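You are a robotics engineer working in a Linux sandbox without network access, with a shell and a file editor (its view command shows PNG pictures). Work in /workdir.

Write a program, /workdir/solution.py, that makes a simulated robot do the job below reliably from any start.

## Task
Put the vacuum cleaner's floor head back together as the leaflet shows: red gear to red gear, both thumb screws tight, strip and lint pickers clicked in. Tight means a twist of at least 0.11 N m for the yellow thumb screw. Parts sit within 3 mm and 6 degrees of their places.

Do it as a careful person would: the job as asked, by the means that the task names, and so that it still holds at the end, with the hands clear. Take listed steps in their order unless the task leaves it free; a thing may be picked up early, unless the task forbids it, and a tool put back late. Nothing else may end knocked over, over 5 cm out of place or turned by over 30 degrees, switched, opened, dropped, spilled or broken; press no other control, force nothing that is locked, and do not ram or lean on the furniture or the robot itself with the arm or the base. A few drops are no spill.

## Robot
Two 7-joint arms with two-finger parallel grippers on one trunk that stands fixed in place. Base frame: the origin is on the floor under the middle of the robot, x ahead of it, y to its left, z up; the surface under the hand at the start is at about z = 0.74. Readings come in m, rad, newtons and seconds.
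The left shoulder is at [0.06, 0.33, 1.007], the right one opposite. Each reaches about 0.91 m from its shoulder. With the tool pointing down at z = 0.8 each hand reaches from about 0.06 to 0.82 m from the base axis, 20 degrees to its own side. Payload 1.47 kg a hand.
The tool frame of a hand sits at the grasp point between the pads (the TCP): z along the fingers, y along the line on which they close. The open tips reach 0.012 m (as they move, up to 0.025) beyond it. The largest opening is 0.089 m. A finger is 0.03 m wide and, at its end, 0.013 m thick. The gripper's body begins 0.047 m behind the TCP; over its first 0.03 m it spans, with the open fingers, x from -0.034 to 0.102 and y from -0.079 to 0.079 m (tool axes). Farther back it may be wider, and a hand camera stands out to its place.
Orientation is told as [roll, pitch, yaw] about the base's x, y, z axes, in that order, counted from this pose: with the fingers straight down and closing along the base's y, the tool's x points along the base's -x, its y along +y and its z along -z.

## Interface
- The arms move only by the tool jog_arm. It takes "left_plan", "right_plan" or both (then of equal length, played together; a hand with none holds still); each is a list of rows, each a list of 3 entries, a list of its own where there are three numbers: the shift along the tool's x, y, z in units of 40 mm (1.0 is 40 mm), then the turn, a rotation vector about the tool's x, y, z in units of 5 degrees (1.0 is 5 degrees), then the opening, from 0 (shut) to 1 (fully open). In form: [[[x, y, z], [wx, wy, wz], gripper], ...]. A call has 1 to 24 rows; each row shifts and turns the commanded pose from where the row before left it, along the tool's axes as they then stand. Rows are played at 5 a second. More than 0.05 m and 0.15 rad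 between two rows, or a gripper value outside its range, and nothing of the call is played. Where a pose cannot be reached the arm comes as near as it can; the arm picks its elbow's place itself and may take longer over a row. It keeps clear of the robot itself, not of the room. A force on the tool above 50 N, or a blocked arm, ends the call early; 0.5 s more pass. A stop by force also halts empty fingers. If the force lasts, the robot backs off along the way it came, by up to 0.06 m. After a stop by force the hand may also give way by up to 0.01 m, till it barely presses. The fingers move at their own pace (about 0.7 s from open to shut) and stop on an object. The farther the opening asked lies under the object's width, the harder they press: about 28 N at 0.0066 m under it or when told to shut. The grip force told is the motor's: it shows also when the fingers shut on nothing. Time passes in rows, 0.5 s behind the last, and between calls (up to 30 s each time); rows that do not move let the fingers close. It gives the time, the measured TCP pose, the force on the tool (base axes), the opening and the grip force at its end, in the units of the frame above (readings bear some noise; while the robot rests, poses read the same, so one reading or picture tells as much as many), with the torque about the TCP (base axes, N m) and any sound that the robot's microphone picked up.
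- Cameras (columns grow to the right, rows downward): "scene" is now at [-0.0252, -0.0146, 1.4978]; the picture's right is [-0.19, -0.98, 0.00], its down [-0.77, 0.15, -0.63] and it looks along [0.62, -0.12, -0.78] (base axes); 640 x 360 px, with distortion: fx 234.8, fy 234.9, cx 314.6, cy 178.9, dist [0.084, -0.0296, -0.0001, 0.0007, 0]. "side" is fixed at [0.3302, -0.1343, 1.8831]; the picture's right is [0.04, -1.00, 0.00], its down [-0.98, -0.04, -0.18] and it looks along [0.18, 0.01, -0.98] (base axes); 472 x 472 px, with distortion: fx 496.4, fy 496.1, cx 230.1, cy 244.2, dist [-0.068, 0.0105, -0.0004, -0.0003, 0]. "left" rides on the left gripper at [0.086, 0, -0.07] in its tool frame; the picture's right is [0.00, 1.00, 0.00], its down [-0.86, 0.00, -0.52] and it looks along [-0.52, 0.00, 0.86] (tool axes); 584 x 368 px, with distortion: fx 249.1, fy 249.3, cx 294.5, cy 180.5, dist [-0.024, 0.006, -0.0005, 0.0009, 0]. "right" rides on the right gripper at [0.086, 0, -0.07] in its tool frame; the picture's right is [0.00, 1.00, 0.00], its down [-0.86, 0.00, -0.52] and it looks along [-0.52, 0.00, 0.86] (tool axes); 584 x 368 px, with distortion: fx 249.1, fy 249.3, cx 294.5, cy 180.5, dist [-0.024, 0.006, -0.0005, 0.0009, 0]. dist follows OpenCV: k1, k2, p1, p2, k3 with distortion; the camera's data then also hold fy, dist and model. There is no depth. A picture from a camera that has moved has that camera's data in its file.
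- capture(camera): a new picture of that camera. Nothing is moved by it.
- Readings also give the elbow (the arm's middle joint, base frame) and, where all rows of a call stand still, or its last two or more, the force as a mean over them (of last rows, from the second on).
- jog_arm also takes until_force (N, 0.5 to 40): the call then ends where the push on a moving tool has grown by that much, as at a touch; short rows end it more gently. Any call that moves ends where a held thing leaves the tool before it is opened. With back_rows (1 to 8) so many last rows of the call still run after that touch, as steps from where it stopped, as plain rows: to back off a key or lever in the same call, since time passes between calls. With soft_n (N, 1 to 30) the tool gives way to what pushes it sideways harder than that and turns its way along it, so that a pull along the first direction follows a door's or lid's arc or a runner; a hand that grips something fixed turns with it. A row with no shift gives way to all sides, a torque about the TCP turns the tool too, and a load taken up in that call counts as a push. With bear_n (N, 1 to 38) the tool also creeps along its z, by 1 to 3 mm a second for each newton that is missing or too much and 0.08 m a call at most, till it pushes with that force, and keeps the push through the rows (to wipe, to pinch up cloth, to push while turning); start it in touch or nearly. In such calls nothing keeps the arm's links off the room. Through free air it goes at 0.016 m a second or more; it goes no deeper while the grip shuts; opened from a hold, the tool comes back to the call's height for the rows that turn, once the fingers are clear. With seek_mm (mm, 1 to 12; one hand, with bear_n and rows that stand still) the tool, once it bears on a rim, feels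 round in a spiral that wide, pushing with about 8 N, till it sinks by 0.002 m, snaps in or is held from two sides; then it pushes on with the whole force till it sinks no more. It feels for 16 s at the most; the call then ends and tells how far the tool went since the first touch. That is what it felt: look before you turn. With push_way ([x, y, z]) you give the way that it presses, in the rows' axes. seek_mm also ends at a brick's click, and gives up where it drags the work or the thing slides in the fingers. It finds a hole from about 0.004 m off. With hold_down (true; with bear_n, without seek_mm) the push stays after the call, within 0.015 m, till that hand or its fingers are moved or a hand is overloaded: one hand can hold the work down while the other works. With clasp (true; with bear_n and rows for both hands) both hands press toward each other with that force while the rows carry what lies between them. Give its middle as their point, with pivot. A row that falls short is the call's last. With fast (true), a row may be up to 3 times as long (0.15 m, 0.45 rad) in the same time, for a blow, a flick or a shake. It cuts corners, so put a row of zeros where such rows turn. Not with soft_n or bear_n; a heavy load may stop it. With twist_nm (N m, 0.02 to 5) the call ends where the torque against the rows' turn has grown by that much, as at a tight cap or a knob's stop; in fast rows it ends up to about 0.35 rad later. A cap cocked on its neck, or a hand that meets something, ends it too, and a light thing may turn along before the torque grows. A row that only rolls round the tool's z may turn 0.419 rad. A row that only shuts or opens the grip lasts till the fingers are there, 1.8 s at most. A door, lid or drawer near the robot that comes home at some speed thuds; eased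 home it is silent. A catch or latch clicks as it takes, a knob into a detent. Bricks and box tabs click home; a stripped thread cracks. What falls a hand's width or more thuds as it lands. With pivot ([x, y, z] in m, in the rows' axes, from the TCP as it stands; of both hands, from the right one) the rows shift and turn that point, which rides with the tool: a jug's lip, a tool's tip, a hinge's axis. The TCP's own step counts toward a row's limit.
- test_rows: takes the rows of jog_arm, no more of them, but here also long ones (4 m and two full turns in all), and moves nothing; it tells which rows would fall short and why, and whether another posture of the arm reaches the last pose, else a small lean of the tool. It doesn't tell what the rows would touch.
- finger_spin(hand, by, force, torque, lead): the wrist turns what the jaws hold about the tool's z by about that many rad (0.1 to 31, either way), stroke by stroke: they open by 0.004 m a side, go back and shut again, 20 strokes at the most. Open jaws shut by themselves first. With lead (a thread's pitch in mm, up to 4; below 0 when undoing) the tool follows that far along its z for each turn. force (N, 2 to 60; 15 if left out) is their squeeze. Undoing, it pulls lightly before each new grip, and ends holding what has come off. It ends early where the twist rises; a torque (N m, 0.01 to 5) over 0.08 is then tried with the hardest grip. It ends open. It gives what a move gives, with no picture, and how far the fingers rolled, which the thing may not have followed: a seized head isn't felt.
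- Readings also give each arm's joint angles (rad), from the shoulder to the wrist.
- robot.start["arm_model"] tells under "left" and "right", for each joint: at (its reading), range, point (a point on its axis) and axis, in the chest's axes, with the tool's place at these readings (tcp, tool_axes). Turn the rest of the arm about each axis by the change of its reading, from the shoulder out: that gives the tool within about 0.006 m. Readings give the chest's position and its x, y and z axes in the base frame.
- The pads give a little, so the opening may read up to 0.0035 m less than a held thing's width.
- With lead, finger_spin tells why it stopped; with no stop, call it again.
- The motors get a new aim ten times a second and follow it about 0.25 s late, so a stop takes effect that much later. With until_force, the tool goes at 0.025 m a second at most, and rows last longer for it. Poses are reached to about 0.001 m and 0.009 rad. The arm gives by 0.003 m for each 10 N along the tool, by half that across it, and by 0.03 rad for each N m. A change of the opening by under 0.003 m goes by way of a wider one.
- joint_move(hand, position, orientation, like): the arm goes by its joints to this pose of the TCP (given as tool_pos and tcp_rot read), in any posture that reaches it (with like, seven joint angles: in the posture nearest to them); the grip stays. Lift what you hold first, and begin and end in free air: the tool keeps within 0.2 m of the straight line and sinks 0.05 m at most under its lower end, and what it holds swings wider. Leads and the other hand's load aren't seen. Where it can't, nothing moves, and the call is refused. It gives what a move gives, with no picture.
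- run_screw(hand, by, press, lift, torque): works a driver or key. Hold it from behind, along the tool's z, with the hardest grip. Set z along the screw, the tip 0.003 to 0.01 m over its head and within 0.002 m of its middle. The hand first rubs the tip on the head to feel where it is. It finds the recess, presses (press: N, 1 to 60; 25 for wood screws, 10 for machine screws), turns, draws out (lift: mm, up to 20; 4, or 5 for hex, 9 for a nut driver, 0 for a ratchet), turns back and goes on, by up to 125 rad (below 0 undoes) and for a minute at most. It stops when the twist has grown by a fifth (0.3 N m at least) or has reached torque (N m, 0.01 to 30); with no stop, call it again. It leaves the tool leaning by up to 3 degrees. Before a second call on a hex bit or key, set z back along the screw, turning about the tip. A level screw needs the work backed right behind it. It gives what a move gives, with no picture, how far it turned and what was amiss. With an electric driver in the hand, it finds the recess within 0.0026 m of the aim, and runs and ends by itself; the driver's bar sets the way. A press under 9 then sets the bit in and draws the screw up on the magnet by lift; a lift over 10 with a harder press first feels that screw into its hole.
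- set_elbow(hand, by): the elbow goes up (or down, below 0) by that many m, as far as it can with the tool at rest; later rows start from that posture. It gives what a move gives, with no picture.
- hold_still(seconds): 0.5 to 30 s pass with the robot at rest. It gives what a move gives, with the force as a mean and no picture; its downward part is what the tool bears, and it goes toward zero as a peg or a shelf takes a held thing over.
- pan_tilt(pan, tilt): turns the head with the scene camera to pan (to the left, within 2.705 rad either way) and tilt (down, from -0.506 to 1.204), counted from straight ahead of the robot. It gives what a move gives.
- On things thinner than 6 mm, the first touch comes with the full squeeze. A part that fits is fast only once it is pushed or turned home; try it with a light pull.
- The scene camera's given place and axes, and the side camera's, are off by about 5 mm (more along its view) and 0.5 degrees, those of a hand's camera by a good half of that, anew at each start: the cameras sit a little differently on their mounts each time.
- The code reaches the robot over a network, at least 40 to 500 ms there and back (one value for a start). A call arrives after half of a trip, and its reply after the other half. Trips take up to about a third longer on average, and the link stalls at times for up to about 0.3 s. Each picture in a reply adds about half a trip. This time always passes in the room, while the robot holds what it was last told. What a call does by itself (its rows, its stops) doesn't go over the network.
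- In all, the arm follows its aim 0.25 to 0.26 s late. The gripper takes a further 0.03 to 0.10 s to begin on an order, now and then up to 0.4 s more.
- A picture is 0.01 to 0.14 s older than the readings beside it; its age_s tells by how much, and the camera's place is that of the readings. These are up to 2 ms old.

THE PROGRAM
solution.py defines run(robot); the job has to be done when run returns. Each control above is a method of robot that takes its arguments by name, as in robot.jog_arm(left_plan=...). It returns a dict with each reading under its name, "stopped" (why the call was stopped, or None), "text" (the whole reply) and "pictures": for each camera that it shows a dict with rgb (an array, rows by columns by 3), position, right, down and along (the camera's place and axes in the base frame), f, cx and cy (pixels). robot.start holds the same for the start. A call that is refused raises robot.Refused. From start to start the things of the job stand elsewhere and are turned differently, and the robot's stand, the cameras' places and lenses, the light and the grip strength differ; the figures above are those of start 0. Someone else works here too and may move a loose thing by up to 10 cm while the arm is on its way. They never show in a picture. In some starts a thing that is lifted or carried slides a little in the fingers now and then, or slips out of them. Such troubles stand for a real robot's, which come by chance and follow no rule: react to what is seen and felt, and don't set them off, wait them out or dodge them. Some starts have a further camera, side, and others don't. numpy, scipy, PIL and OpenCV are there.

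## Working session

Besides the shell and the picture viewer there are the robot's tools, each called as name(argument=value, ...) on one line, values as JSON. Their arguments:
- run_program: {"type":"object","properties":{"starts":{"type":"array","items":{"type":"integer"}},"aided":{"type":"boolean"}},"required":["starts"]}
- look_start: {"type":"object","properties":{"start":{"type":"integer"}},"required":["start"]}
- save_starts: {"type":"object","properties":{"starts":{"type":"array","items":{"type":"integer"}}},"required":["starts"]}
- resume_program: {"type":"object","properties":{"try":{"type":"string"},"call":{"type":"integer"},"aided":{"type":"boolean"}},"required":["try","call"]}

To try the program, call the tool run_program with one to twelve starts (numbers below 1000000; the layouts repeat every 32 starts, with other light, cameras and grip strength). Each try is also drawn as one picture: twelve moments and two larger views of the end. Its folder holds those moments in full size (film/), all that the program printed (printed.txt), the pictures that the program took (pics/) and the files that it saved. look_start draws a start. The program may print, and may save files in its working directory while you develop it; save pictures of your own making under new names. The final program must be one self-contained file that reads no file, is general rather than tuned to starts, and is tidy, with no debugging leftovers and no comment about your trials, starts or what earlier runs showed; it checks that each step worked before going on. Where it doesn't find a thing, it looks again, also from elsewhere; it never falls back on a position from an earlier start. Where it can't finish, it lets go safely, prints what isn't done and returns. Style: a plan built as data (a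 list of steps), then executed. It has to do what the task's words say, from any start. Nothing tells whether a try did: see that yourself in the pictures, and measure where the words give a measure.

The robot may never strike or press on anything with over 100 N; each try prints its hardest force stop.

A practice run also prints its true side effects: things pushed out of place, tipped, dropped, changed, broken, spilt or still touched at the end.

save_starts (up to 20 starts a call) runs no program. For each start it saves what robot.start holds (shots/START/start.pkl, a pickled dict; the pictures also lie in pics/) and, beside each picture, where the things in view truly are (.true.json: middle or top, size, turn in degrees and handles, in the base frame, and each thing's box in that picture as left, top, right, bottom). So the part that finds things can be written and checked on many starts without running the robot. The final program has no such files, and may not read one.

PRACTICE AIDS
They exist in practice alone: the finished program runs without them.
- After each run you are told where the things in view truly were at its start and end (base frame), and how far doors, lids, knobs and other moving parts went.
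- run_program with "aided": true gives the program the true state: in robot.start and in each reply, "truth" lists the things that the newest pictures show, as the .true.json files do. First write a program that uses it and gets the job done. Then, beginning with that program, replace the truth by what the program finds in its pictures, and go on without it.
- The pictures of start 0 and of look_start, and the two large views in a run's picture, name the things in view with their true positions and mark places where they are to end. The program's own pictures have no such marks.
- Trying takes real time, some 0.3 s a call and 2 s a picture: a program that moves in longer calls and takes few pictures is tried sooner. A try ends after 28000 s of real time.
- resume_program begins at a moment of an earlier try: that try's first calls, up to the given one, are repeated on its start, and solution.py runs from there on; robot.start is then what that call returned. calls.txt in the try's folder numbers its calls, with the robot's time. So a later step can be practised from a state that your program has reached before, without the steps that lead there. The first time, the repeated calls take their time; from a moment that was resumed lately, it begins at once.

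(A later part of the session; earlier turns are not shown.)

```bash
cd /workdir && cat src/a_geom.py src/b_view.py src/c_parts.py
```

```text
"""Puts the vacuum cleaner's floor head together, in the order of its leaflet."""
import functools
import itertools
from collections import namedtuple

import cv2
import numpy as np
from scipy.ndimage import grey_dilation
from scipy.optimize import least_squares
from scipy.spatial.transform import Rotation

MM = 1e-3
UP = np.array([0.0, 0.0, 1.0])


# ------------------------------------------------------------------ poses (4 x 4 matrices)

def pose(position=(0, 0, 0), turn=(0, 0, 0)):
    """A pose from a position (m) and a rotation vector (rad)."""
    out = np.eye(4)
    out[:3, :3] = Rotation.from_rotvec(turn).as_matrix()
    out[:3, 3] = position
    return out


def shift(x=0.0, y=0.0, z=0.0):
    """A shift in millimetres."""
    return pose(np.array([x, y, z], float) * MM)


def turn(x=0.0, y=0.0, z=0.0):
    """A turn given as a rotation vector in degrees."""
    return pose(turn=np.radians([x, y, z]))


def inverse(T):
    out = np.eye(4)
    out[:3, :3] = T[:3, :3].T
    out[:3, 3] = -T[:3, :3].T @ T[:3, 3]
    return out


def apply(T, points):
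    return points @ T[:3, :3].T + T[:3, 3]


def turn_of(T):
    return Rotation.from_matrix(T[:3, :3]).as_rotvec()


def yaw_of(T):
    return np.degrees(np.arctan2(T[1, 0], T[0, 0]))


def wrap(degrees, period=360.0):
    return (degrees + period / 2) % period - period / 2


def gap(A, B):
    """Distance (mm) and angle (degrees) between two poses."""
    return (np.linalg.norm(A[:3, 3] - B[:3, 3]) / MM,
            np.degrees(np.linalg.norm(turn_of(inverse(A) @ B))))


# ------------------------------------------------------------------ shapes

Solid = namedtuple('Solid', 'low high axis edges filled')


def box(x, y, z, edges=True):
    """A box between the given bounds (mm); without edges it only hides and obstructs."""
    bounds = np.sort(np.array([x, y, z], float), axis=1) * MM
    return Solid(bounds[:, 0], bounds[:, 1], None, edges, True)


def rod(axis, centre, radius, span, edges=True, filled=True):
    """A cylinder along a frame axis; centre holds the other two coordinates (mm)."""
    bounds = [(c - radius, c + radius) for c in centre]
    bounds.insert(axis, span)
    return box(*bounds, edges)._replace(axis=axis, filled=filled)


def ring(axis, centre, radius, level):
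    """The rim of a round hole."""
    return rod(axis, centre, radius, (level, level), filled=False)


def tray(x, y, z, wall):
    """Four walls round the opening |x| by |y|."""
    return [box((x[0] - wall, x[1] + wall), (y[0] - wall, y[0]), z),
            box((x[0] - wall, x[1] + wall), (y[1], y[1] + wall), z),
            box((x[0] - wall, x[0]), y, z), box((x[1], x[1] + wall), y, z)]


def fork(x, y, half, slot, z, seat):
    """An upright with a notch in its top."""
    return [box(x, (y - half, y + half), (z[0], seat)),
            box(x, (y - half, y - slot), (seat, z[1])), box(x, (y + slot, y + half), (seat, z[1]))]


def crosses(points, eye, middle, half, axis=None):
    """Which of the lines from the points to the eye pass through a box, or a cylinder within it."""
    start, way = ((points - middle) / half).T.copy(), ((eye - points) / half).T.copy() + 1e-12
    t1, t2 = (-1 - start) / way, (1 - start) / way
    enter, leave = np.minimum(t1, t2).max(axis=0), np.maximum(t1, t2).min(axis=0)
    if axis is not None:
        s, w = np.delete(start, axis, axis=0), np.delete(way, axis, axis=0)
        a, b = (w * w).sum(axis=0), (s * w).sum(axis=0)
        root = np.sqrt(np.maximum(b * b - a * ((s * s).sum(axis=0) - 1), 0))
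        enter, leave = np.maximum(enter, (-b - root) / a), np.minimum(leave, (-b + root) / a)
    return (leave > np.maximum(enter, 0)) & (enter < 1)


class Shape:
    """A union of boxes and cylinders with points sampled along its edges."""

    def __init__(self, solids, pitch=2.0):
        self.solids = solids
        self.pitch = pitch * MM
        self.middle = np.array([(s.low + s.high) / 2 for s in solids])
        self.half = np.array([(s.high - s.low) / 2 for s in solids])
        self.low = (self.middle - self.half).min(axis=0)
        self.high = (self.middle + self.half).max(axis=0)
        self.index, self.unit, self.tangent = self._sample_edges()
        self.points = self.middle[self.index] + self.unit * self.half[self.index]

    def _spread(self, length):
        count = max(1, int(round(length / self.pitch)))
        return (np.arange(count) + 0.5) / count * 2 - 1

    def _sample_edges(self):
        rows = [np.zeros((0, 7))]
        for i, solid in enumerate(self.solids):
            if not solid.edges:
                continue
            for axis in range(3) if solid.axis is None else [solid.axis]:
                a, b = (axis + 1) % 3, (axis + 2) % 3
                for side_a, side_b in itertools.product((-1, 1), repeat=2):
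                    if solid.axis is None:
                        along = self._spread(2 * self.half[i, axis])
                        unit = np.zeros((len(along), 3))
                        unit[:, axis], unit[:, a], unit[:, b] = along, side_a, side_b
                        tangent, first, second = (np.eye(3)[[k] * len(along)] for k in (axis, a, b))
                    elif solid.filled or side_a > 0:
                        angle = (self._spread(np.pi * self.half[i, a]) + side_b) * np.pi / 2
                        first = np.zeros((len(angle), 3))
                        first[:, a], first[:, b] = np.cos(angle), np.sin(angle)
                        second = np.eye(3)[[axis] * len(angle)]
                        unit, tangent = first + side_a * second, np.cross(second, first)
                    else:
                        continue
                    points = self.middle[i] + unit * self.half[i]
                    q = [self.holds(points + 2e-5 * (m * first + n * second))
                         for m, n in ((1, 1), (1, -1), (-1, -1), (-1, 1))]
                    sharp = (np.sum(q, axis=0) % 2 == 1) | (not solid.filled)
                    rows.append(np.c_[np.full(len(unit), i), unit, tangent][sharp])
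        rows = np.vstack(rows)
        return rows[:, 0].astype(int), rows[:, 1:4], rows[:, 4:]

    def holds(self, points, margin=0.0):
        """Which of the points lie within the shape grown by the margin."""
        inside = np.zeros(len(points), bool)
        for solid, middle, half in zip(self.solids, self.middle, self.half):
            if solid.filled:
                unit = (points - middle) / np.maximum(half + margin, 1e-9)
                within = (np.abs(unit) <= 1).all(axis=1)
                if solid.axis is not None:
                    within &= (np.delete(unit, solid.axis, axis=1) ** 2).sum(axis=1) <= 1
                inside |= within
        return inside

    def hides(self, points, eye, margin=-3e-5):
        """Which of the points the shape, grown by the margin, hides from the eye."""
        hidden = np.zeros(len(points), bool)
        rest = np.flatnonzero(crosses(points, eye, (self.low + self.high) / 2, (self.high - self.low) / 2 + margin))
        for solid, middle, half in zip(self.solids, self.middle, self.half):
            if solid.filled and len(rest):
                met = crosses(points[rest], eye, middle, half + margin, solid.axis)
                hidden[rest[met]] = True
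                rest = rest[~met]
        return hidden

    def samples(self, eye):
        """Solid numbers, unit coordinates and tangents of edges and of outlines of cylinders."""
        index, unit, tangent = [self.index], [self.unit], [self.tangent]
        for i, solid in enumerate(self.solids):
            if solid.axis is None or not (solid.edges and solid.filled):
                continue
            axis = np.eye(3)[solid.axis]
            toward = (eye - self.middle[i]) * (1 - axis)
            ratio = self.half[i, solid.axis - 1] / max(np.linalg.norm(toward), 1e-9)
            if ratio < 0.9:
                toward /= np.linalg.norm(toward)
                along = self._spread(2 * self.half[i, solid.axis])[:, None] * axis
                for side in (-1, 1):
                    unit.append(along + ratio * toward
                                + side * np.sqrt(1 - ratio ** 2) * np.cross(axis, toward))
                    index.append(np.full(len(along), i))
                    tangent.append(np.tile(axis, (len(along), 1)))
        return np.concatenate(index), np.vstack(unit), np.vstack(tangent)

    def edges(self, eye):
        """Points and tangents of the edges that show from the eye."""
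        index, unit, tangent = self.samples(eye)
        points = self.middle[index] + unit * self.half[index]
        seen = ~self.hides(points, eye)
        return points[seen], tangent[seen]


# ------------------------------------------------------------------ the hand

FULL_OPENING = 89.0
TOOL_DOWN = turn(y=180)
CAMERA = shift(86.35, 0, -70.05) @ turn(y=-31.22) @ turn(z=90)


def tip_reach(opening):
    """How far (mm) the finger tips stand beyond the TCP at this opening (mm)."""
    return float(np.sqrt(55.0 ** 2 - (opening / 2 - 9.0) ** 2) - 30.0)


@functools.lru_cache(maxsize=None)
def hand_shape(opening):
    """Fingers, their links, the gripper's body, its camera and the wrist, in the tool frame."""
    tip, inner = tip_reach(opening), opening / 2
    solids = [box((-36, 36), (-50, 50), (-260, -47)), box((36, 104), (-26, 26), (-130, -47))]
    for side in (-1, 1):
        solids += [box((-15, 15), (side * inner, side * (inner + 13)), (tip - 40, tip)),
                   box((-18, 18), (side * inner, side * (inner + 35)), (-70, tip - 36))]
    return Shape(solids, 4.0)


@functools.lru_cache(maxsize=None)
def hand_in_view(opening):
    """The part of the hand that its own camera sees."""
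    solids = hand_shape(opening).solids
    return Shape([solid._replace(edges=False) for solid in solids[:1] + solids[2:]])


# ------------------------------------------------------------------ pictures

TONES = np.array([[0.25, 0.5, 0.25], [1, 0, -1], [-0.5, 1, -0.5]], np.float32)   # bright, warm, green
COLOURS = {   # bounds of the three tones, as logarithms of their ratios to the table's wood
    'wood': ((-9, 9), (-0.12, 0.2), (-0.04, 0.04)),
    'blue': ((-9, 9), (-9, -0.44), (-0.15, 0.1)),
    'grey': ((-0.65, 9), (-0.42, -0.18), (-0.09, -0.016)),
    'mint': ((-0.65, 9), (-0.42, -0.15), (-0.016, 0.06)),
    'white': ((-0.5, 9), (-0.26, -0.09), (-0.06, 0.0)),
    'dark': ((-9, -0.5), (-0.5, -0.05), (-0.12, 0.08)),
    'ink': ((-9, -0.6), (-9, 9), (-9, 9)),
    'blank': ((-0.55, 9), (-9, 9), (-9, 9)),
    'red': ((-9, 9), (0.1, 9), (-9, -0.15)),
    'yellow': ((-9, 9), (0.45, 9), (0.12, 9))}
COLOUR_BLUR = np.array([0.2, 0.06, 0.015], np.float32)


class Lens:
    """What is learnt about one camera: how it sits on its mount and how it renders the wood."""

    def __init__(self):
        self.mount = np.eye(4)
        self.wood = np.zeros(3, np.float32)

    def learn_wood(self, views, table):
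        grid = np.mgrid[0.4:0.8:0.01, -0.6:0.4:0.01, table:table + 1].reshape(3, -1).T
        tones = np.vstack([view.read(view.tones, view.project(grid[view.clear(grid)])) for view in views])
        self.wood = np.percentile(tones, 70, axis=0)
        for _ in range(5):
            self.wood = np.median(tones[np.abs(tones - self.wood)[:, 1] < 0.12], axis=0)


class View:
    """A picture from a hand's camera, with the camera's model."""

    def __init__(self, picture, lens, opening):
        self.rgb = np.asarray(picture['rgb'])
        self.focal = np.array([picture['f'], picture.get('fy', picture['f'])], float)
        self.centre = np.array([picture['cx'], picture['cy']], float)
        self.dist = np.array(picture.get('dist', np.zeros(5)), float)
        self.told = np.eye(4)
        axes = np.array([picture['right'], picture['down'], picture['along']], float).T
        self.told[:3, :3] = Rotation.from_matrix(axes).as_matrix()
        self.told[:3, 3] = picture['position']
        self.lens, self.hand = lens, hand_in_view(min(round(opening), FULL_OPENING))
        light = cv2.GaussianBlur(self.rgb.astype(np.float32), (0, 0), 0.6) + 12.0
        self.levels, self.tones = light @ TONES.T, np.log(light) @ TONES.T
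        self.tones[..., 0] -= np.percentile(self.tones[::4, ::4, 0], 75)
        self.shares, self.past_hand = {}, None

    @property
    def camera(self):
        return self.told @ self.lens.mount

    @property
    def tool(self):
        return self.told @ inverse(CAMERA)

    def share(self, colour):
        """An image that is 1 where the picture has this colour and 0 where it has not."""
        if colour not in self.shares:
            low, high = np.array(COLOURS[colour], np.float32).T + self.lens.wood
            within = np.minimum(self.tones - low, high - self.tones) / COLOUR_BLUR
            self.shares[colour] = np.clip(within.min(axis=2) + 0.5, 0, 1).astype(np.float32)
        return self.shares[colour]

    def pixels(self, points):
        """Pixels of points given in the camera's frame."""
        depth = np.maximum(points[..., 2], 1e-3)
        x, y = np.clip(points[..., 0] / depth, -2, 2), np.clip(points[..., 1] / depth, -2, 2)
        k1, k2, p1, p2, k3 = self.dist
        r = x * x + y * y
        bounded = np.minimum(r, 2.5)
        radial = 1 + bounded * (k1 + bounded * (k2 + bounded * k3))
        return np.stack([x * radial + 2 * p1 * x * y + p2 * (r + 2 * x * x),
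                         y * radial + 2 * p2 * x * y + p1 * (r + 2 * y * y)], -1) * self.focal + self.centre

    def project(self, points):
        return self.pixels(apply(inverse(self.camera), points))

    def on_plane(self, pixels, height):
        """Where the rays through these pixels meet the level plane at this height."""
        matrix = np.array([[self.focal[0], 0, self.centre[0]], [0, self.focal[1], self.centre[1]], [0, 0, 1]])
        flat = cv2.undistortPoints(np.asarray(pixels, float).reshape(-1, 1, 2), matrix, self.dist)[:, 0]
        camera = self.camera
        rays = np.c_[flat, np.ones(len(flat))] @ camera[:3, :3].T
        return camera[:3, 3] + rays * ((height - camera[2, 3]) / np.minimum(rays[:, 2:], -1e-3))

    def within(self, pixels, border=3):
        rows, columns = self.rgb.shape[:2]
        return ((pixels >= border) & (pixels < (columns - 1 - border, rows - 1 - border))).all(axis=-1)

    def clear(self, points, others=()):
        """Which points are in the picture and hidden by neither the hand nor the other things."""
        eye = self.camera[:3, 3]
        free = self.within(self.project(points))
        for shape, where in [(self.hand, self.tool), *others]:
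            back = inverse(where)
            free[free] = ~shape.hides(apply(back, points[free]), apply(back, eye), 0.8 * MM)
        return free

    def open_to(self, height, others=()):
        """An image, a quarter as wide, that is 1 where nothing hides the plane at this height."""
        if others or self.past_hand is None:
            rows, columns = self.rgb.shape[:2]
            coarse = np.mgrid[0:rows:4, 0:columns:4][::-1].transpose(1, 2, 0)
            clear = self.clear(self.on_plane(coarse, height), others).reshape(coarse.shape[:2])
            clear = cv2.erode(clear.astype(np.float32), np.ones((3, 3)))
            if others:
                return clear
            self.past_hand = clear
        return self.past_hand

    def read(self, image, pixels):
        """The image's values at these pixels, between pixels too."""
        flat = pixels.reshape(-1, 2).astype(np.float32)
        padded = np.resize(flat, (len(flat) // 512 + 1, 512, 2)) if len(flat) else np.zeros((1, 1, 2), np.float32)
        values = cv2.remap(image, padded, None, cv2.INTER_CUBIC, borderMode=cv2.BORDER_REPLICATE)
        return values.reshape((-1,) + image.shape[2:])[:len(flat)].reshape(pixels.shape[:-1] + image.shape[2:])

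    def edges(self, shape, where, others=()):
        """Visible edge points of a shape (in its own frame), their pixels and their normals."""
        points, tangents = shape.edges(apply(inverse(where), self.camera[:3, 3]))
        free = self.clear(apply(where, points), others)
        points, tangents = points[free], tangents[free]
        pixels = self.project(apply(where, points))
        along = self.project(apply(where, points + 1e-4 * tangents)) - pixels
        along /= np.maximum(np.linalg.norm(along, axis=1, keepdims=True), 1e-9)
        return points, pixels, np.c_[-along[:, 1], along[:, 0]]

    def steps(self, pixels, normals, reach):
        """Offsets along the normals and the strength of each step in tone or hue that lies there."""
        offsets = np.arange(-np.ceil(reach) - 1.5, np.ceil(reach) + 1.6, 0.5)
        line = pixels[:, None] + offsets[:, None] * normals[:, None]
        along = np.c_[normals[:, 1], -normals[:, 0]][:, None]
        profile = sum(self.read(self.levels, line + k * along) for k in (-1, 0, 1)) / 3
        slope = np.linalg.norm((profile[:, 2:] - profile[:, :-2]) * (1.0, 1.5, 1.5), axis=2)
        before, middle, after = slope[:, :-2], slope[:, 1:-1], slope[:, 2:]
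        bend = np.minimum(before - 2 * middle + after, -1e-9)
        return (offsets[2:-2] + np.clip(0.25 * (before - after) / bend, -0.25, 0.25),
                middle * (middle >= before) * (middle > after) / profile[:, 2:-2, 0])

    def nearest_steps(self, pixels, normals, reach):
        """Offset and strength of the best step along each normal."""
        offsets, strength = self.steps(pixels, normals, reach)
        best = np.arange(len(pixels)), (np.sqrt(strength) * np.exp(-(offsets / reach) ** 2)).argmax(axis=1)
        return offsets[best], strength[best]


# ------------------------------------------------------------------ the things (mm, own frames)

SIDES = (-1, 1)
SOCKET, FORKS, BOSS, POCKET = (117.0, -36.5), (55.0, 41.45), (111.0, 41.45), (21.4, 41.45)
RIM, FLOOR, DECK, CHANNEL = 34.0, 4.5, 10.0, 2.4


def wheel_forks(x, y, z, seat):
    return [solid for s in SIDES for solid in fork((x + s * 8.7, x + s * 13.6), y, 7.9, 3.65, z, seat)]


def housing_shape():
    solids = [box((-135, 135), (-70.1, 70.1), (0, FLOOR)), *tray((-131.75, 131.75), (-66.85, 66.85), (FLOOR, RIM), 3.25),
              box((-131.75, 89.8), (-2.45, 0.45), (FLOOR, RIM)), rod(0, (-10, 21), 10, (94, 104)),
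              box((92, 126), (5, 26), (FLOOR, 28), False), rod(1, (0, 18), 16, (70.1, 130)),
              box((-133, 133), (-74, -70.1), (4, 20), False)]
    for s in SIDES:
        x, y = s * SOCKET[0], SOCKET[1]
        solids += tray((x - 7.4, x + 7.4), (y - 12.4, y + 12.4), (FLOOR, 15.7), 2.95)
        solids += [rod(2, (s * BOSS[0], BOSS[1]), 8.1, (FLOOR, RIM)), ring(2, (s * BOSS[0], BOSS[1]), 3.0, RIM)]
        solids += wheel_forks(s * FORKS[0], FORKS[1], (FLOOR, RIM), 27.2)
    return Shape(solids, 3.0)


def plate_shape():
    z = (7.2, DECK)
    solids = [box((-135, 135), y, z) for y in ((-70.3, -58.4), (-14.6, 19.6), (63.35, 70.3))]
    solids += [box(x, (-58.4, -14.6), z) for x in ((-135, -105.3), (107.3, 135))]
    solids += [box(x, (19.6, 63.35), z) for x in ((-135, -65), (-45.1, 45.1), (65, 135))]
    solids += tray((-100.6, 100.6), (CHANNEL - 2.7, CHANNEL + 2.7), (DECK, 17.7), 3.0)
    for s in SIDES:
        x, y = s * POCKET[0], POCKET[1]
        solids += tray((x - 17.7, x + 17.7), (y - 6.75, y + 6.75), (DECK, 13), 1.4)
        solids += [ring(2, (s * BOSS[0], BOSS[1]), 3.7, DECK), box((s * 135, s * 138.4), (-24, 24), (0, DECK))]
        solids += [box((s * 86, s * 116), (t * 70.3, t * 73.2), (0, 8.5)) for t in SIDES]
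    return Shape(solids, 3.0)


def stand_shape():
    solids = [box((-139.5, 139.5), (-44.5, 44.5), (0, 5))]
    for s in SIDES:
        solids += fork((s * 111, s * 119), 22.2, 9, 4.6, (5, 33), 26)
        solids += [box((s * 62, s * 78), (-29.6 + t * 2.6, -29.6 + t * 5.6), (5, 11.5), False) for t in SIDES]
    return Shape(solids, 3.0)


def holder_shape():
    solids = [box((-69.5, 69.5), (-51.6, 51.6), (0, 4.7))]
    for s in SIDES:
        solids += [rod(2, (s * 35, -33.7), 7.9, (4.7, 21)), ring(2, (s * 35, -33.7), 3.3, 21)]
        solids += wheel_forks(s * 35, 24, (4.7, 31), 25)
    return Shape(solids, 2.5)


def leaflet_shape():
    drawn = [((-201, 201), (10, 186)), ((-201, 0), (10, 98)), ((0, 100), (98, 186)), ((100, 201), (98, 186)),
             ((-201, -100), (98, 186)), ((56, 148), (14, 63)), ((66, 138), (17, 32))]
    return Shape([box((-211, 211), (2.5, 300), (-0.2, 0)), box((-210, 210), (3, 299), (-3, -0.2), False),
                  box((-210, 210), (90, 299), (-170, -3), False),
                  *(box(x, y, (0.1, 0.1))._replace(filled=False) for x, y in drawn)], 8.0)


Kind = namedtuple('Kind', 'name count shape paint alike rests')
HALF_TURN = (np.eye(4), turn(z=180))
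ROLLED = tuple(turn(x=angle) for angle in range(0, 360, 10))
UPRIGHT = np.eye(4)


def patch(x, y, z):
    """All points (m) with these coordinates (mm)."""
    return np.array(list(itertools.product(x, y, z)), float) * MM


HOUSING = Kind('housing', 1, housing_shape(),
               [('blue', patch((-120, -60, 0, 60), (-60, -30, 20, 60), [14])), ('dark', patch([0], (90, 115), [18]))],
               [UPRIGHT], [UPRIGHT])
STAND = Kind('roller stand', 1, stand_shape(),
             [('mint', patch((-130, -60, 0, 60, 130), (-40, -10), [4]))], [UPRIGHT], [UPRIGHT])
HOLDER = Kind('wheel holder', 1, holder_shape(),
              [('mint', patch((-60, 0, 60), (-42, 0, 42), [4]))], [UPRIGHT], [UPRIGHT])
LEAFLET = Kind('leaflet', 1, leaflet_shape(),
               [('ink', np.vstack([patch((75, 100, 125), [25], [0]), patch([101], [74], [0]),
                                   np.array([(-135, 54, 0), (-110, 45, 0), (-85, 36, 0), (-86, 85, 0)]) * MM])),
                ('blank', np.vstack([patch((-172, -30, 42, 162), (25, 65), [0]), patch((75, 125), [76], [0]),
                                     np.array([(-140, 22, 0), (-110, 14, 0), (-58, 85, 0)]) * MM]))],
               [UPRIGHT], [turn(x=62)])
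BLOCK = Kind('bearing block', 2, Shape(fork((-6.9, 6.9), 0, 11.85, 4.65, (0.3, 29.7), 19.9), 1.0),
             [('white', patch([0], (-8, 8), (8, 16, 26)))], HALF_TURN, [UPRIGHT])
ROLLER = Kind('brush roller', 1,
              Shape([rod(0, (0, 0), 14.7, (-103.9, 92.5)), rod(0, (0, 0), 14.8, (94, 103.9)),
                     rod(0, (0, 0), 4.8, (-108.9, 108.9)), rod(0, (0, 0), 3.9, (-121.8, -108.9)),
                     rod(0, (0, 0), 3.0, (108.9, 121.8))], 2.0),
              [('dark', patch(range(-90, 80, 20), [0], [0])), ('red', patch([99], (-10, 0, 10), (0, 10)))],
              ROLLED, [UPRIGHT])
WHEEL = Kind('wheel', 2,
             Shape([rod(0, (0, 0), 19.9, (-5.3, 5.3)), rod(0, (0, 0), 10.9, (-7.05, 7.05)),
                    rod(0, (0, 0), 2.9, (-13.2, 13.2))], 1.5),
             [('grey', patch([0], (-12, 0, 12), [15]))], [a @ b for a in HALF_TURN for b in ROLLED], [UPRIGHT])
PLATE = Kind('sole plate', 1, plate_shape(),
             [('grey', patch((-122, -85, 85, 122), (-64, 16, 62), [9]))], [UPRIGHT], [UPRIGHT])
SCREW = Kind('thumb screw', 2, Shape([rod(2, (0, 0), 11.3, (15, 24)), rod(2, (0, 0), 2.8, (0, 15))], 1.0),
             [('yellow', patch((-5, 5), (-5, 5), [21]))], [turn(z=angle) for angle in range(0, 360, 20)], [UPRIGHT])
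STRIP = Kind('rubber strip', 1, Shape([box((-99.8, 99.8), (-1.95, 1.95), (0, 17.6))], 2.0),
             [('dark', patch(range(-90, 91, 20), [0], [13]))], HALF_TURN, [UPRIGHT])
PICKER = Kind('lint picker', 2,
              Shape([box((-16.8, 16.8), (-5.9, 5.9), (0.3, 10.5)), box((-16.4, 16.4), (-5.6, 5.6), (10.5, 13.4))], 1.0),
              [('red', patch((-11, 0, 11), [0], (5, 9)))], HALF_TURN, [UPRIGHT])

NESTS = {   # places on the stands that are made for a kind of part
    ROLLER.name: (STAND, [shift(0, 22.2, 30) @ half for half in HALF_TURN]),
    STRIP.name: (STAND, [shift(0, -29.6, 5)]),
    WHEEL.name: (HOLDER, [shift(s * 35, 24, 28) for s in SIDES]),
    SCREW.name: (HOLDER, [shift(s * 35, -33.7, 6) for s in SIDES])}
```

```bash
cd /workdir && cat src/d_arm.py src/e_fit.py
```

```text
# ------------------------------------------------------------------ moving an arm

class Trouble(Exception):
    """A step went otherwise than planned."""


WRIST_BEHIND, WRIST_ASIDE, ARM_LENGTH = 0.247, 0.076, 0.640


def tool_pose(position, yaw=0.0, pitch=0.0, roll=0.0):
    """A tool pose; with no pitch and roll the fingers point down."""
    return pose(position) @ turn(z=yaw) @ turn(x=roll, y=pitch) @ TOOL_DOWN


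def yaw_and_lean(T):
    """Splits a tool's orientation into its yaw and a lean about a level axis (degrees)."""
    x, y, z, w = Rotation.from_matrix((T @ TOOL_DOWN)[:3, :3]).as_quat()
    yaw = wrap(np.degrees(2 * np.arctan2(z, w)))
    return yaw, np.degrees(turn_of(turn(z=-yaw) @ T @ TOOL_DOWN))[:2]


def moved(T, by):
    """The pose shifted in the base frame (m)."""
    return pose(by) @ T


def raised(T, millimetres):
    return moved(T, UP * millimetres * MM)


class Arm:
    """One arm with its gripper and camera."""

    def __init__(self, robot, side):
        self.robot, self.side = robot, side
        self.reply = robot.start
        self.shoulder = (np.array(robot.start['chest position']) + np.array(robot.start['chest axes']).T
                         @ robot.start['arm_model'][side]['point'][0])
        self.aim, self.doubt = self.pose, 1.0
        self.camera_offsets = []
        self.lens = Lens()
        self.asked = min(self.opening, FULL_OPENING)
        self.load = None
        self.heard = ''

    # -- readings

    def reading(self, name):
        return self.reply[f'{self.side}_{name}']

    @property
    def pose(self):
        return (pose(self.reading('tool_pos'), Rotation.from_euler('xyz', self.reading('tcp_rot')).as_rotvec())
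                @ TOOL_DOWN)

    @property
    def opening(self):
        return self.reading('grip_width') / MM

    @property
    def force(self):
        return np.array(self.reply.get(f'{self.side}_mean force', self.reading('force')))

    def call(self, name, **arguments):
        self.reply = getattr(self.robot, name)(**arguments)
        self.heard += ' '.join(line for line in self.reply['text'].splitlines() if line.startswith('heard'))
        return self.reply

    def resync(self):
        """After a call that ended by itself, the aim is known only from the reading."""
        self.aim, self.doubt = self.pose, 1.0

    def look(self):
        """A picture from the hand's camera at rest."""
        self.play([self.aim] * 2)
        picture = self.robot.capture(camera=self.side)['pictures'][self.side]
        view = View(picture, self.lens, self.opening)
        self.camera_offsets.append((view.told @ inverse(CAMERA))[:3, 3] - self.pose[:3, 3])
        view.told = moved(view.told, -np.median(self.camera_offsets[-15:], axis=0))
        return view

    # -- reach

    def overreach(self, T):
        """By how much (m) the wrist would be too far from the shoulder."""
        flange = T[:3, 3] - WRIST_BEHIND * T[:3, 2] - self.shoulder
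        axial = flange @ T[:3, 2]
        return np.hypot(axial, np.linalg.norm(flange - axial * T[:3, 2]) - WRIST_ASIDE) - ARM_LENGTH

    def drawn_in(self, T):
        """The pose, drawn level toward the shoulder as far as the reach demands."""
        inward = (self.shoulder - T[:3, 3]) * (1, 1, 0)
        for _ in range(4):
            T = moved(T, inward / np.linalg.norm(inward) * max(self.overreach(T), 0))
        return T

    def _wrist_turns(self, goal):
        """Changes of yaw that lead to the goal, first those that keep the last joint off its ends."""
        change = wrap(yaw_and_lean(goal)[0] - yaw_and_lean(self.aim)[0])
        here, there = (np.degrees(np.arctan2(*(T[:3, 3] - self.shoulder)[1::-1])) for T in (self.aim, goal))
        model = self.robot.start['arm_model'][self.side]
        sense = np.sign(np.dot(model['axis'][6], model['tool_axes'][2]))
        low, high = np.degrees(model['range'][6])
        joint = np.degrees(self.reading('joint angles')[6]) - (low + high) / 2

        def bother(spin):
            return abs(spin) + 10 * max(abs(joint - sense * (spin - there + here)) - (high - low) / 2 + 60, 0)

        return sorted((change, change - np.copysign(360, change)), key=bother)

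    # -- rows

    @staticmethod
    def line(start, goal, step=40.0, spin=None):
        """Poses along the straight way, about step (mm) apart; spin is the change of yaw."""
        (yaw, lean), (last_yaw, last_lean) = yaw_and_lean(start), yaw_and_lean(goal)
        spin = wrap(last_yaw - yaw) if spin is None else spin
        count = int(np.ceil(max(gap(start, goal)[0] / step,
                                np.hypot(spin, np.linalg.norm(last_lean - lean)) / 8.0) - 1e-6))
        return [tool_pose(start[:3, 3] + t * (goal[:3, 3] - start[:3, 3]), yaw + t * spin,
                          *(lean + t * (last_lean - lean))[::-1]) for t in np.arange(1, count + 1) / count]

    def _rows(self, aims):
        steps = [inverse(a) @ b for a, b in zip([self.aim] + aims, aims)]
        return [[(s[:3, 3] / 0.04).tolist(), (np.degrees(turn_of(s)) / 5).tolist(), self.asked / FULL_OPENING]
                for s in steps]

    def play(self, aims, **options):
        """Plays the aims as rows. Returns why it was stopped, or None."""
        for first in range(0, len(aims), 24):
            chunk = aims[first:first + 24]
            moving = gap(self.aim, chunk[-1])[0] > 1.0
            reply = self.call('jog_arm', **{f'{self.side}_plan': self._rows(chunk)}, **options)
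            self.aim = chunk[-1]
            distance, angle = gap(self.aim, self.pose)
            if reply['stopped'] or 'bear_n' in options or 'soft_n' in options or distance > 8 or angle > 2:
                self.resync()
            elif moving:
                self._learn_aim(distance)
            if reply['stopped']:
                return reply['stopped']
        return None

    def _learn_aim(self, distance):
        if distance < 2.5 and np.linalg.norm(self.force) < 2.5:
            gain = self.doubt / (self.doubt + 0.5)
            error = inverse(self.aim) @ self.pose
            self.aim = self.aim @ pose(gain * error[:3, 3], gain * turn_of(error))
            self.doubt = self.doubt * (1 - gain) + 0.01

    def move(self, goal, step=40.0, **options):
        """Goes straight to the goal. Returns why it was stopped, or None."""
        return self.play(self.line(self.aim, goal, step), **options)

    def can_follow(self, aims):
        aims = aims[::-1][::(len(aims) - 1) // 24 + 1][::-1]
        try:
            return 'would fall short' not in self.robot.test_rows(**{f'{self.side}_plan': self._rows(aims)})['text']
        except self.robot.Refused:
            return False

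    def routes(self, goal, height, back=np.inf):
        """Ways to the goal over the height that cross no farther out than x = back.

        Each is three lists of aims: the rise, the way across and the descent.
        """
        up, over = (self.drawn_in(moved(T, UP * max(height - T[2, 3], 0))) for T in (self.aim, goal))
        first, second = (moved(T, (min(back - T[0, 3], 0), 0, 0)) for T in (up, over))
        for spin in self._wrist_turns(goal):
            across = self.line(up, first) + self.line(first, second, 38.0, spin) + self.line(second, over)
            yield self.line(self.aim, up), [self.drawn_in(T) for T in across], self.line(over, goal, 25.0)

    def settle(self, goal, within=0.3, tries=5):
        """Corrects the tool's place until its reading is level with the goal within so many mm."""
        self.move(goal, 10.0)
        for _ in range(tries):
            error = goal[:3, 3] - self.pose[:3, 3]
            if np.linalg.norm(error[:2]) < within * MM and abs(error[2]) < 2 * within * MM + 0.3 * MM:
                break
            self.play([moved(self.aim, 0.7 * error)])

    def bear(self, force, seconds=1.0, **options):
        """Pushes straight down with this force (N)."""
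        self.play([self.aim] * round(5 * seconds), bear_n=force, push_way=(-self.aim[2, :3]).tolist(), **options)

    def grip(self, opening):
        """Sets the fingers to this opening (mm) and waits for them."""
        self.asked = float(np.clip(opening, 0, FULL_OPENING))
        self.play([self.aim])
        return self.opening


def viewpoint(target, distance, yaw=0.0, slant=31.2):
    """The tool pose whose camera looks at the target from this far, slanting from the vertical."""
    camera = tool_pose((0, 0, 0), yaw, 31.2 - slant) @ CAMERA
    camera[:3, 3] = target - distance * camera[:3, 2]
    return camera @ inverse(CAMERA)


# ------------------------------------------------------------------ fitting shapes to pictures

Fit = namedtuple('Fit', 'pose score')
FINE = (2.5, 1.8, 1.4, 1.2)
ON_TABLE = (8, 8, 0, 0, 0, 5)
LOCK_REACH = 24


def nudge(x):
    """The pose of six numbers: millimetres and degrees."""
    return shift(*x[:3]) @ turn(*x[3:6])


def solve_edges(sightings, spread, reaches, start=0.0):
    """Finds the numbers x that lay the edges of sightings(x) on the steps in the pictures.

    sightings(x) lists (view, shape, pose, other things); spread is how far each number may be
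    from zero. Returns x and the share of the edges that the pictures bear out.
    """
    spread = np.array(spread, float)
    free, x, score = np.flatnonzero(spread), np.zeros(len(spread)) + start, 0.0
    for reach in reaches:
        found = []
        for view, shape, where, others in sightings(x):
            points, pixels, normals = view.edges(shape, where, others)
            offset, strength = view.nearest_steps(pixels, normals, reach)
            found.append((points, pixels + offset[:, None] * normals, normals, strength))
        strength = np.concatenate([f[3] for f in found])
        if len(strength) < 12:
            return x, 0.0

        def misfit(numbers):
            return np.concatenate([((view.project(apply(where, points)) - steps) * normals).sum(axis=1)
                                   for (view, _, where, _), (points, steps, normals, _)
                                   in zip(sightings(numbers), found)])

        base = misfit(x)
        slopes = np.array([(misfit(x + 0.01 * np.eye(len(x))[k]) - base) / 0.01 for k in free]).T
        trust, hold = np.clip((strength - 0.015) / 0.08, 0, 1), 1.0 / spread[free] ** 2
        change = np.zeros(len(free))
        for _ in range(8):
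            weight = trust / (1 + ((base + slopes @ change) / max(0.3, reach / 5)) ** 2)
            change = np.linalg.solve(slopes.T @ (slopes * weight[:, None]) + np.diag(hold),
                                     -slopes.T @ (weight * base) - hold * x[free])
        x[free] += change
        score = float(np.mean(np.clip((strength - 0.02) / 0.1, 0, 1) * np.exp(-((base + slopes @ change) / 0.9) ** 2)))
    sightings(x)
    return x, score


def lock_on(views, shape, placed, spread, others):
    """Searches a grid within the spread for the x at which placed(x) suits the pictures best."""
    free = np.argsort(spread)[-3:]
    free = free[np.array(spread)[free] > 0]
    slopes, support = [], []
    for view in views:
        points, pixels, normals = view.edges(shape, placed(np.zeros(6)), others)
        points, pixels, normals = (a[::len(points) * len(views) // 450 + 1] for a in (points, pixels, normals))
        slopes.append(np.array([((view.project(apply(placed(0.01 * np.eye(6)[k]), points)) - pixels)
                                 * normals).sum(axis=1) / 0.01 for k in free]).T)
        strength = np.clip((view.steps(pixels, normals, LOCK_REACH)[1] - 0.02) / 0.1, 0, 1)
        support.append(grey_dilation(strength, structure=[[-0.6, -0.25, -0.05, 0, -0.05, -0.25, -0.6]]))
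    slopes, support = np.vstack(slopes), np.pad(np.vstack(support), ((0, 0), (1, 1)))
    x, reach = np.zeros(6), np.array(spread, float)[free]
    if len(slopes) >= 12:
        counts = np.clip(reach * np.percentile(np.abs(slopes), 90, axis=0) / 1.2, 1, 11).astype(int)
        grid = np.array(list(itertools.product(*(np.linspace(-1, 1, 2 * n + 1) for n in counts))))
        offsets = (grid * reach @ slopes.T).astype(np.float32)
        columns = np.clip(2 * offsets + support.shape[1] / 2, 0, support.shape[1] - 1).astype(np.int16)
        merit = support[np.arange(len(slopes)), columns].mean(axis=1) - 0.01 * (grid ** 2).sum(axis=1)
        x[free] = grid[merit.argmax()] * reach
    return x


def fit(views, shape, guess, spread=ON_TABLE, others=(), frame=None):
    """Refines a thing's pose; the spread counts in the frame (level, at the thing, if not given)."""
    frame = pose(guess[:3, 3]) if frame is None else frame
    inner = inverse(frame) @ guess

    def placed(x):
        return frame @ nudge(x) @ inner

    start = lock_on(views, shape, placed, spread, others)
    x, score = solve_edges(lambda n: [(view, shape, placed(n), others) for view in views], spread, FINE, start)
    return Fit(placed(x), score)


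def fit_mount(views, shape, guess, spread):
    """Learns how the views' camera sits on its mount from one thing; spread is that of its pose."""
    lens = views[0].lens
    lens.mount = np.eye(4)
    spread = np.array(tuple(spread) + (3, 3, 3, 0.5, 0.5, 0.5))
    seen = []
    for view in views:
        rough = fit([view], shape, guess, (10, 10, 0, 0, 0, 3)).pose
        single = fit([view], shape, rough, (4, 4, 5, 1, 1, 1))
        points = view.edges(shape, single.pose)[0][::10]
        if single.score > 0.5:
            seen.append((view, points, view.project(apply(single.pose, points))))

    def sightings(x):
        lens.mount = nudge(x[6:])
        return [(view, shape, guess @ nudge(x[:6]), ()) for view in views]

    def misfit(shares):
        where = sightings(shares * spread)[0][2]
        return np.concatenate([(view.project(apply(where, points)) - pixels).ravel()
                               for view, points, pixels in seen] + [shares])

    start = least_squares(misfit, np.zeros(12), loss='soft_l1').x * spread
    x, score = solve_edges(sightings, spread, FINE, start)
    return Fit(guess @ nudge(x[:6]), score)
```

```bash
cd /workdir && cat src/f_find.py src/g_plan.py
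```

```text
# ------------------------------------------------------------------ finding things

WORK_AREA = (np.array([0.55, -0.1, 0.0]), np.array([0.45, 0.75]))   # middle and half sizes
SURE = 0.42


def is_small(kind):
    return (kind.shape.high - kind.shape.low).max() < 60 * MM


def resting(kind, rest):
    """The pose of a thing that rests at the origin with this turn."""
    return pose(-UP * apply(rest, kind.shape.points)[:, 2].min().round(3)) @ rest


def paint_share(views, kind, where, others=()):
    """How far the views show the kind's colours where they should be, from 0 to 1."""
    shares = []
    for colour, points in kind.paint:
        points = apply(where, points)
        seen = np.concatenate([view.read(view.share(colour), view.project(points[view.clear(points, others)]))
                               for view in views])
        shares.append(np.clip(seen.mean() / 0.6, 0, 1) if len(seen) else 0.5)
    return float(np.mean(shares))


def best_views(views, kind, where, others=(), count=3):
    """Those of the views that show a thing largest."""
    points = apply(where, kind.shape.points[::len(kind.shape.points) // 60 + 1])
    worth = np.array([view.clear(points, others).mean() / np.linalg.norm(view.camera[:3, 3] - where[:3, 3])
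                      for view in views])
    return [views[i] for i in np.argsort(-worth)[:count] if worth[i] > max(0.3 * worth.max(), 0.3)]


def recognise(views, kind, guess, spread=ON_TABLE, others=(), frame=None):
    """Fits a kind's shape near the guess; the score counts both its edges and its colours."""
    views = best_views(views, kind, guess, others)
    if not views:
        return Fit(guess, 0.0)
    where, score = fit(views, kind.shape, guess, spread, others, frame)
    return Fit(where, score * paint_share(views, kind, where, others))


def shares_at(views, colour, points, others=()):
    """The colour's share at points near one level, and how well each of the points was seen."""
    total, weight = np.zeros(points.shape[:-1]), np.zeros(points.shape[:-1])
    for view in views:
        pixels = view.project(points)
        seen = view.within(pixels) & (view.read(view.open_to(points[..., 2].min(), others), pixels / 4) > 0.5)
        worth = seen / ((points - view.camera[:3, 3]) ** 2).sum(axis=-1)
        total += worth * view.read(view.share(colour), pixels)
        weight += worth
    return total / np.maximum(weight, 1e-9), weight > 0


def level_grid(area, height, cell):
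    (x, y, _), (across_x, across_y) = area
    grid = np.mgrid[x - across_x:x + across_x:cell, y - across_y:y + across_y:cell, height:height + 1]
    return np.moveaxis(grid[..., 0], 0, -1)


def patches(views, kind, rest, level, area, others, count):
    """Places where a patch of the kind's colour and outline shows; each with its likely poses."""
    shape, rest, small = kind.shape, resting(kind, rest), is_small(kind)
    cell, yaw_step = (2.5 * MM, 20) if small else (5 * MM, 5)
    colour, points = kind.paint[0]
    above = apply(rest, points)[:, 2].mean()
    grid = level_grid(area, level + above, cell)
    share, seen = shares_at(views, colour, grid, others)
    share = np.where(seen, share - 0.4, 0).astype(np.float32)

    half = int(np.linalg.norm(shape.points, axis=1).max() / cell) + 7
    size, back = 2 * half + 1, inverse(rest)
    cells = np.mgrid[-half:half + 1, -half:half + 1, -1:0].reshape(3, -1).T * cell
    outline = shape.hides(apply(back, cells), apply(back, 100 * UP), 0.5 * MM).reshape(size, size).astype(np.float32)
    surround = cv2.dilate(outline, np.ones((11, 11))) - cv2.dilate(outline, np.ones((5, 5) if small else (3, 3)))
    pattern = outline / outline.sum() - surround / surround.sum()
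    repeats = sum(abs((rest @ alike @ back)[2, 2] - 1) < 1e-6 for alike in kind.alike)
    yaws = np.arange(0, 360 / repeats, yaw_step)
    turned = (cv2.warpAffine(pattern, cv2.getRotationMatrix2D((half, half), yaw, 1), (size, size)) for yaw in yaws)
    merits = np.array([cv2.filter2D(share, -1, one, borderType=cv2.BORDER_CONSTANT) for one in turned])

    best = merits.max(axis=0)
    least = max(0.2, 0.4 * best.max())
    for _ in range(count):
        i, j = np.unravel_index(best.argmax(), best.shape)
        if best[i, j] < least:
            return
        near = np.s_[max(i - 4, 0):i + 5, max(j - 4, 0):j + 5]
        by_yaw = merits[(slice(None),) + near].reshape(len(yaws), -1)
        tops = by_yaw.max(axis=1)
        peaks = (tops > 0.7 * best[i, j]) & (small | (tops == grey_dilation(tops, 7, mode='wrap')))
        places = grid[near].reshape(-1, 3)[by_yaw.argmax(axis=1)] - UP * above
        yield [pose(places[k]) @ turn(z=yaws[k]) @ rest for k in np.flatnonzero(peaks)]
        best[np.linalg.norm(grid - grid[i, j], axis=-1) < (20 * MM if small else 90 * MM)] = 0


def overlaps(shape, where, others, margin):
    """Whether the shape reaches into one of the others, each grown by the margin (m)."""
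    points = apply(where, shape.points)
    for other, place in others:
        local = apply(inverse(place), points)
        near = ((local >= other.low - margin) & (local <= other.high + margin)).all(axis=1)
        if near.any() and other.holds(local[near], margin).any():
            return True
    return False


def wood_around(views, kind, where, table, others):
    """How far the table's wood shows round a thing, from 0 to 1."""
    angles = np.radians(np.arange(0, 360, 15))
    ways = np.c_[np.cos(angles), np.sin(angles), 0 * angles]
    points = apply(where, kind.shape.points)
    ring_points = points[(points @ ways.T).argmax(axis=0)] + 12 * MM * ways
    ring_points[:, 2] = table
    hiding = [(kind.shape, where), *others]
    seen = np.concatenate([view.read(view.share('wood'), view.project(ring_points[view.clear(ring_points, hiding)]))
                           for view in views])
    return float(np.clip((seen.sum() + 3) / (len(seen) + 3) / 0.7, 0, 1))


def search(views, kind, table, area, others, count=1):
    """Fits of up to so many things of a kind that lie on the table or on a base, the best first."""
    found = []
    for rest, level in itertools.product(kind.rests, (table, table + 4.7 * MM) if is_small(kind) else [table]):
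        for guesses in patches(views, kind, rest, level, area, others, 2 * count + 1):
            if level > table and not overlaps(kind.shape, raised(guesses[0], -3), others, 1 * MM):
                continue
            spread = (11, 11, 0, 0, 0, 10) if is_small(kind) else (12, 12, 0, 0, 0, 3)
            rough = max((recognise(views, kind, guess, spread, others) for guess in guesses), key=lambda f: f.score)
            where, score = recognise(views, kind, rough.pose, (3, 3, 0, 0, 0, 4), others)
            found.append(Fit(where, score * wood_around(views, kind, where, table, others)))
    kept = []
    for candidate in sorted(found, key=lambda f: -f.score):
        if len(kept) < count and not overlaps(kind.shape, candidate.pose, others, -1.5 * MM) and not any(
                gap(candidate.pose, other.pose)[0] < 20 for other in kept):
            kept.append(candidate)
    return kept


def search_leaflet(views, table, others):
    """The Fit of the leaflet, which stands behind the work and faces the robot; its print tells."""
    grid = np.mgrid[0.5:1.05:0.006, -0.6:0.4:0.008, table:table + 1].reshape(3, -1).T
    guesses = []
    for yaw in range(-126, -53, 3):
        turned, merit = turn(z=yaw) @ LEAFLET.rests[0], np.ones(len(grid))
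        for colour, points in LEAFLET.paint:
            likely = merit >= 0.2 * merit.max()
            share, seen = shares_at(views, colour, grid[likely, None] + apply(turned, points))
            merit[~likely] = 0
            merit[likely] *= np.maximum((share - 0.7 * seen).mean(axis=1), 0)
        guesses.append((merit.max(), pose(grid[merit.argmax()]) @ turned))
    guesses.sort(key=lambda guess: -guess[0])
    return max((recognise(views, LEAFLET, guess, (8, 8, 0, 0, 0, 3), others) for _, guess in guesses[:8]),
               key=lambda found: found.score)


# ------------------------------------------------------------------ choosing hand and grasp

Grasp = namedtuple('Grasp', 'tool width cost')            # tool: its pose in the part's frame
Hold = namedtuple('Hold', 'tool stop cost')               # likewise; stop: mm short of the part's place
Move = namedtuple('Move', 'cost arm thing grasp hold')
LEANS = (0, 10, -10, 20, -20, 30, -30, 40)
MOST_LEAN = 45.0
SPARE_OPENING = (14, 8)


def grasps(anchor, width, inset, yaws=(0, 180), leans=LEANS, slides=(0,), cost=0.0):
    """Grasps whose pads cover the anchor, inset mm from their tips, slid and leant along the pads."""
    return [Grasp(shift(*anchor) @ turn(z=yaw) @ turn(y=lean) @ shift(slide, 0, tip_reach(width) - inset) @ TOOL_DOWN,
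                  width, cost + abs(lean) / 10 + abs(slide) / 8)
            for yaw in yaws for lean in leans for slide in slides]


def off_centre(distance, y, z, width, inset, cost=0.0):
    """Grasps of a long part from which the camera sees its nearer end."""
    return [grasp for side, yaw in ((-1, 0), (1, 180))
            for grasp in grasps((side * distance, y, z), width, inset, [yaw], LEANS[:5], cost=cost)]


SLIDES = (0, 3, -3, 7, -7)
GRASPS = {
    BLOCK.name: (grasps((0, 0, 25), 23.7, 4.3, slides=SLIDES) + grasps((0, 0, 26.5), 23.7, 3, slides=SLIDES, cost=1)
                 + grasps((0, 0, 24), 13.8, 5, (90, 270), slides=SLIDES, cost=2)),
    ROLLER.name: off_centre(42, 0, 0, 29.5, 5) + off_centre(15, 0, 0, 29.5, 5, 2) + off_centre(42, 0, 0, 29.5, 2.5, 2),
    WHEEL.name: grasps((0, 0, 9), 14, 3, (90,), [0]) + grasps((0, 0, 11), 14, 2.5, (90,), [0], cost=2),
    PLATE.name: off_centre(45, CHANNEL, 14.5, 11.5, 3.3) + off_centre(20, CHANNEL, 14.5, 11.5, 3.3, 2),
    SCREW.name: grasps((0, 0, 19.5), 22.4, 3.5, [0], slides=(0, 5, -5)),
    STRIP.name: off_centre(25, 0, 14.5, 4, 3.7) + off_centre(0, 0, 14.5, 4, 3.7, 2),
    PICKER.name: (grasps((0, 0, 8), 11.8, 3.3, slides=(0, 7, -7)) + grasps((0, 0, 9), 11.8, 1, slides=SLIDES, cost=1.5)
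                  + grasps((0, 0, 8), 33.6, 3.3, (90, 270), slides=SLIDES, cost=2))}


def lean_of(tool):
    return np.degrees(np.arccos(np.clip(-tool[2, 2], -1, 1)))


def touches(shape, where, others, margin):
    """Whether a shape comes within the margin (mm) of one of the others."""
    return overlaps(shape, where, others, margin * MM) or any(
        overlaps(other, place, [(shape, where)], margin * MM) for other, place in others)


def hand_fits(tool, opening, table, others, margin):
    hand = hand_shape(round(opening))
    return apply(tool, hand.points)[:, 2].min() > table + 1.5 * MM and not touches(hand, tool, others, margin)


def reachable(arm, where, tools):
    """Those of the tool poses in a part's frame that the arm reaches, with their costs, cheapest first."""
    found = []
    for tool in tools:
        goal = where @ tool
        lean = lean_of(goal)
        if lean <= MOST_LEAN and np.linalg.norm((goal[:3, 3] - arm.shoulder)[:2]) > 0.2:
            spare = -max(arm.overreach(goal), arm.overreach(raised(goal, 25))) / MM
            if spare > 3:
                found.append((lean / 10 + max(25 - spare, 0) / 8, tool))
    return sorted(found, key=lambda pair: pair[0])


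def hold_to_take(arm, thing, grasp, table, others):
    """The best Hold that takes the thing with this grasp, or None; its stop is the opening to come with."""
    best = None
    for cost, tool in reachable(arm, thing.pose, [alike @ grasp.tool for alike in thing.kind.alike])[:18]:
        goal = thing.pose @ tool
        for extra, spare, margin in ((0, SPARE_OPENING[0], 4), (0.3, SPARE_OPENING[0], 1.2), (1, SPARE_OPENING[1], 1.2)):
            if (best is None or cost + extra < best.cost) and hand_fits(goal, grasp.width + spare, table, others, margin) \
                    and not touches(hand_shape(round(grasp.width + spare)), goal, [thing.body], 0):
                best = Hold(tool, grasp.width + spare, cost + extra)
    return best


def hold_to_place(arm, kind, tool, width, place, let_go, table, others):
    """The best Hold that brings a part, held as the tool pose tells, to within let_go mm of a place."""
    best = None
    for cost, turned in reachable(arm, place, [alike @ tool for alike in kind.alike])[:18]:
        for stop in np.linspace(0, let_go, 3 if let_go else 1):
            if (best is None or cost + stop / 8 < best.cost) and hand_fits(
                    raised(place @ turned, stop), width + 2, table, others, 1.0):
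                best = Hold(turned, stop, cost + stop / 8)
    return best


def moves(arms, thing, place, let_go, table, others):
    """The cheapest Move of each arm that brings the thing to the place in one go, the best first."""
    found = []
    for arm in arms:
        best = None
        for grasp in sorted(GRASPS[thing.kind.name], key=lambda g: g.cost):
            if best and best.cost < grasp.cost:
                break
            tools = [alike @ grasp.tool for alike in thing.kind.alike]
            ends = [reachable(arm, where, tools) for where in (thing.pose, place)]
            if not all(ends) or (best and best.cost < grasp.cost + sum(end[0][0] for end in ends)):
                continue
            put = hold_to_place(arm, thing.kind, grasp.tool, grasp.width, place, let_go, table, others)
            take = put and hold_to_take(arm, thing, grasp, table, others)
            if take and (best is None or grasp.cost + take.cost + put.cost < best.cost):
                best = Move(grasp.cost + take.cost + put.cost, arm, thing, grasp, take)
        found += [best] if best else []
    return sorted(found, key=lambda move: move.cost)
```

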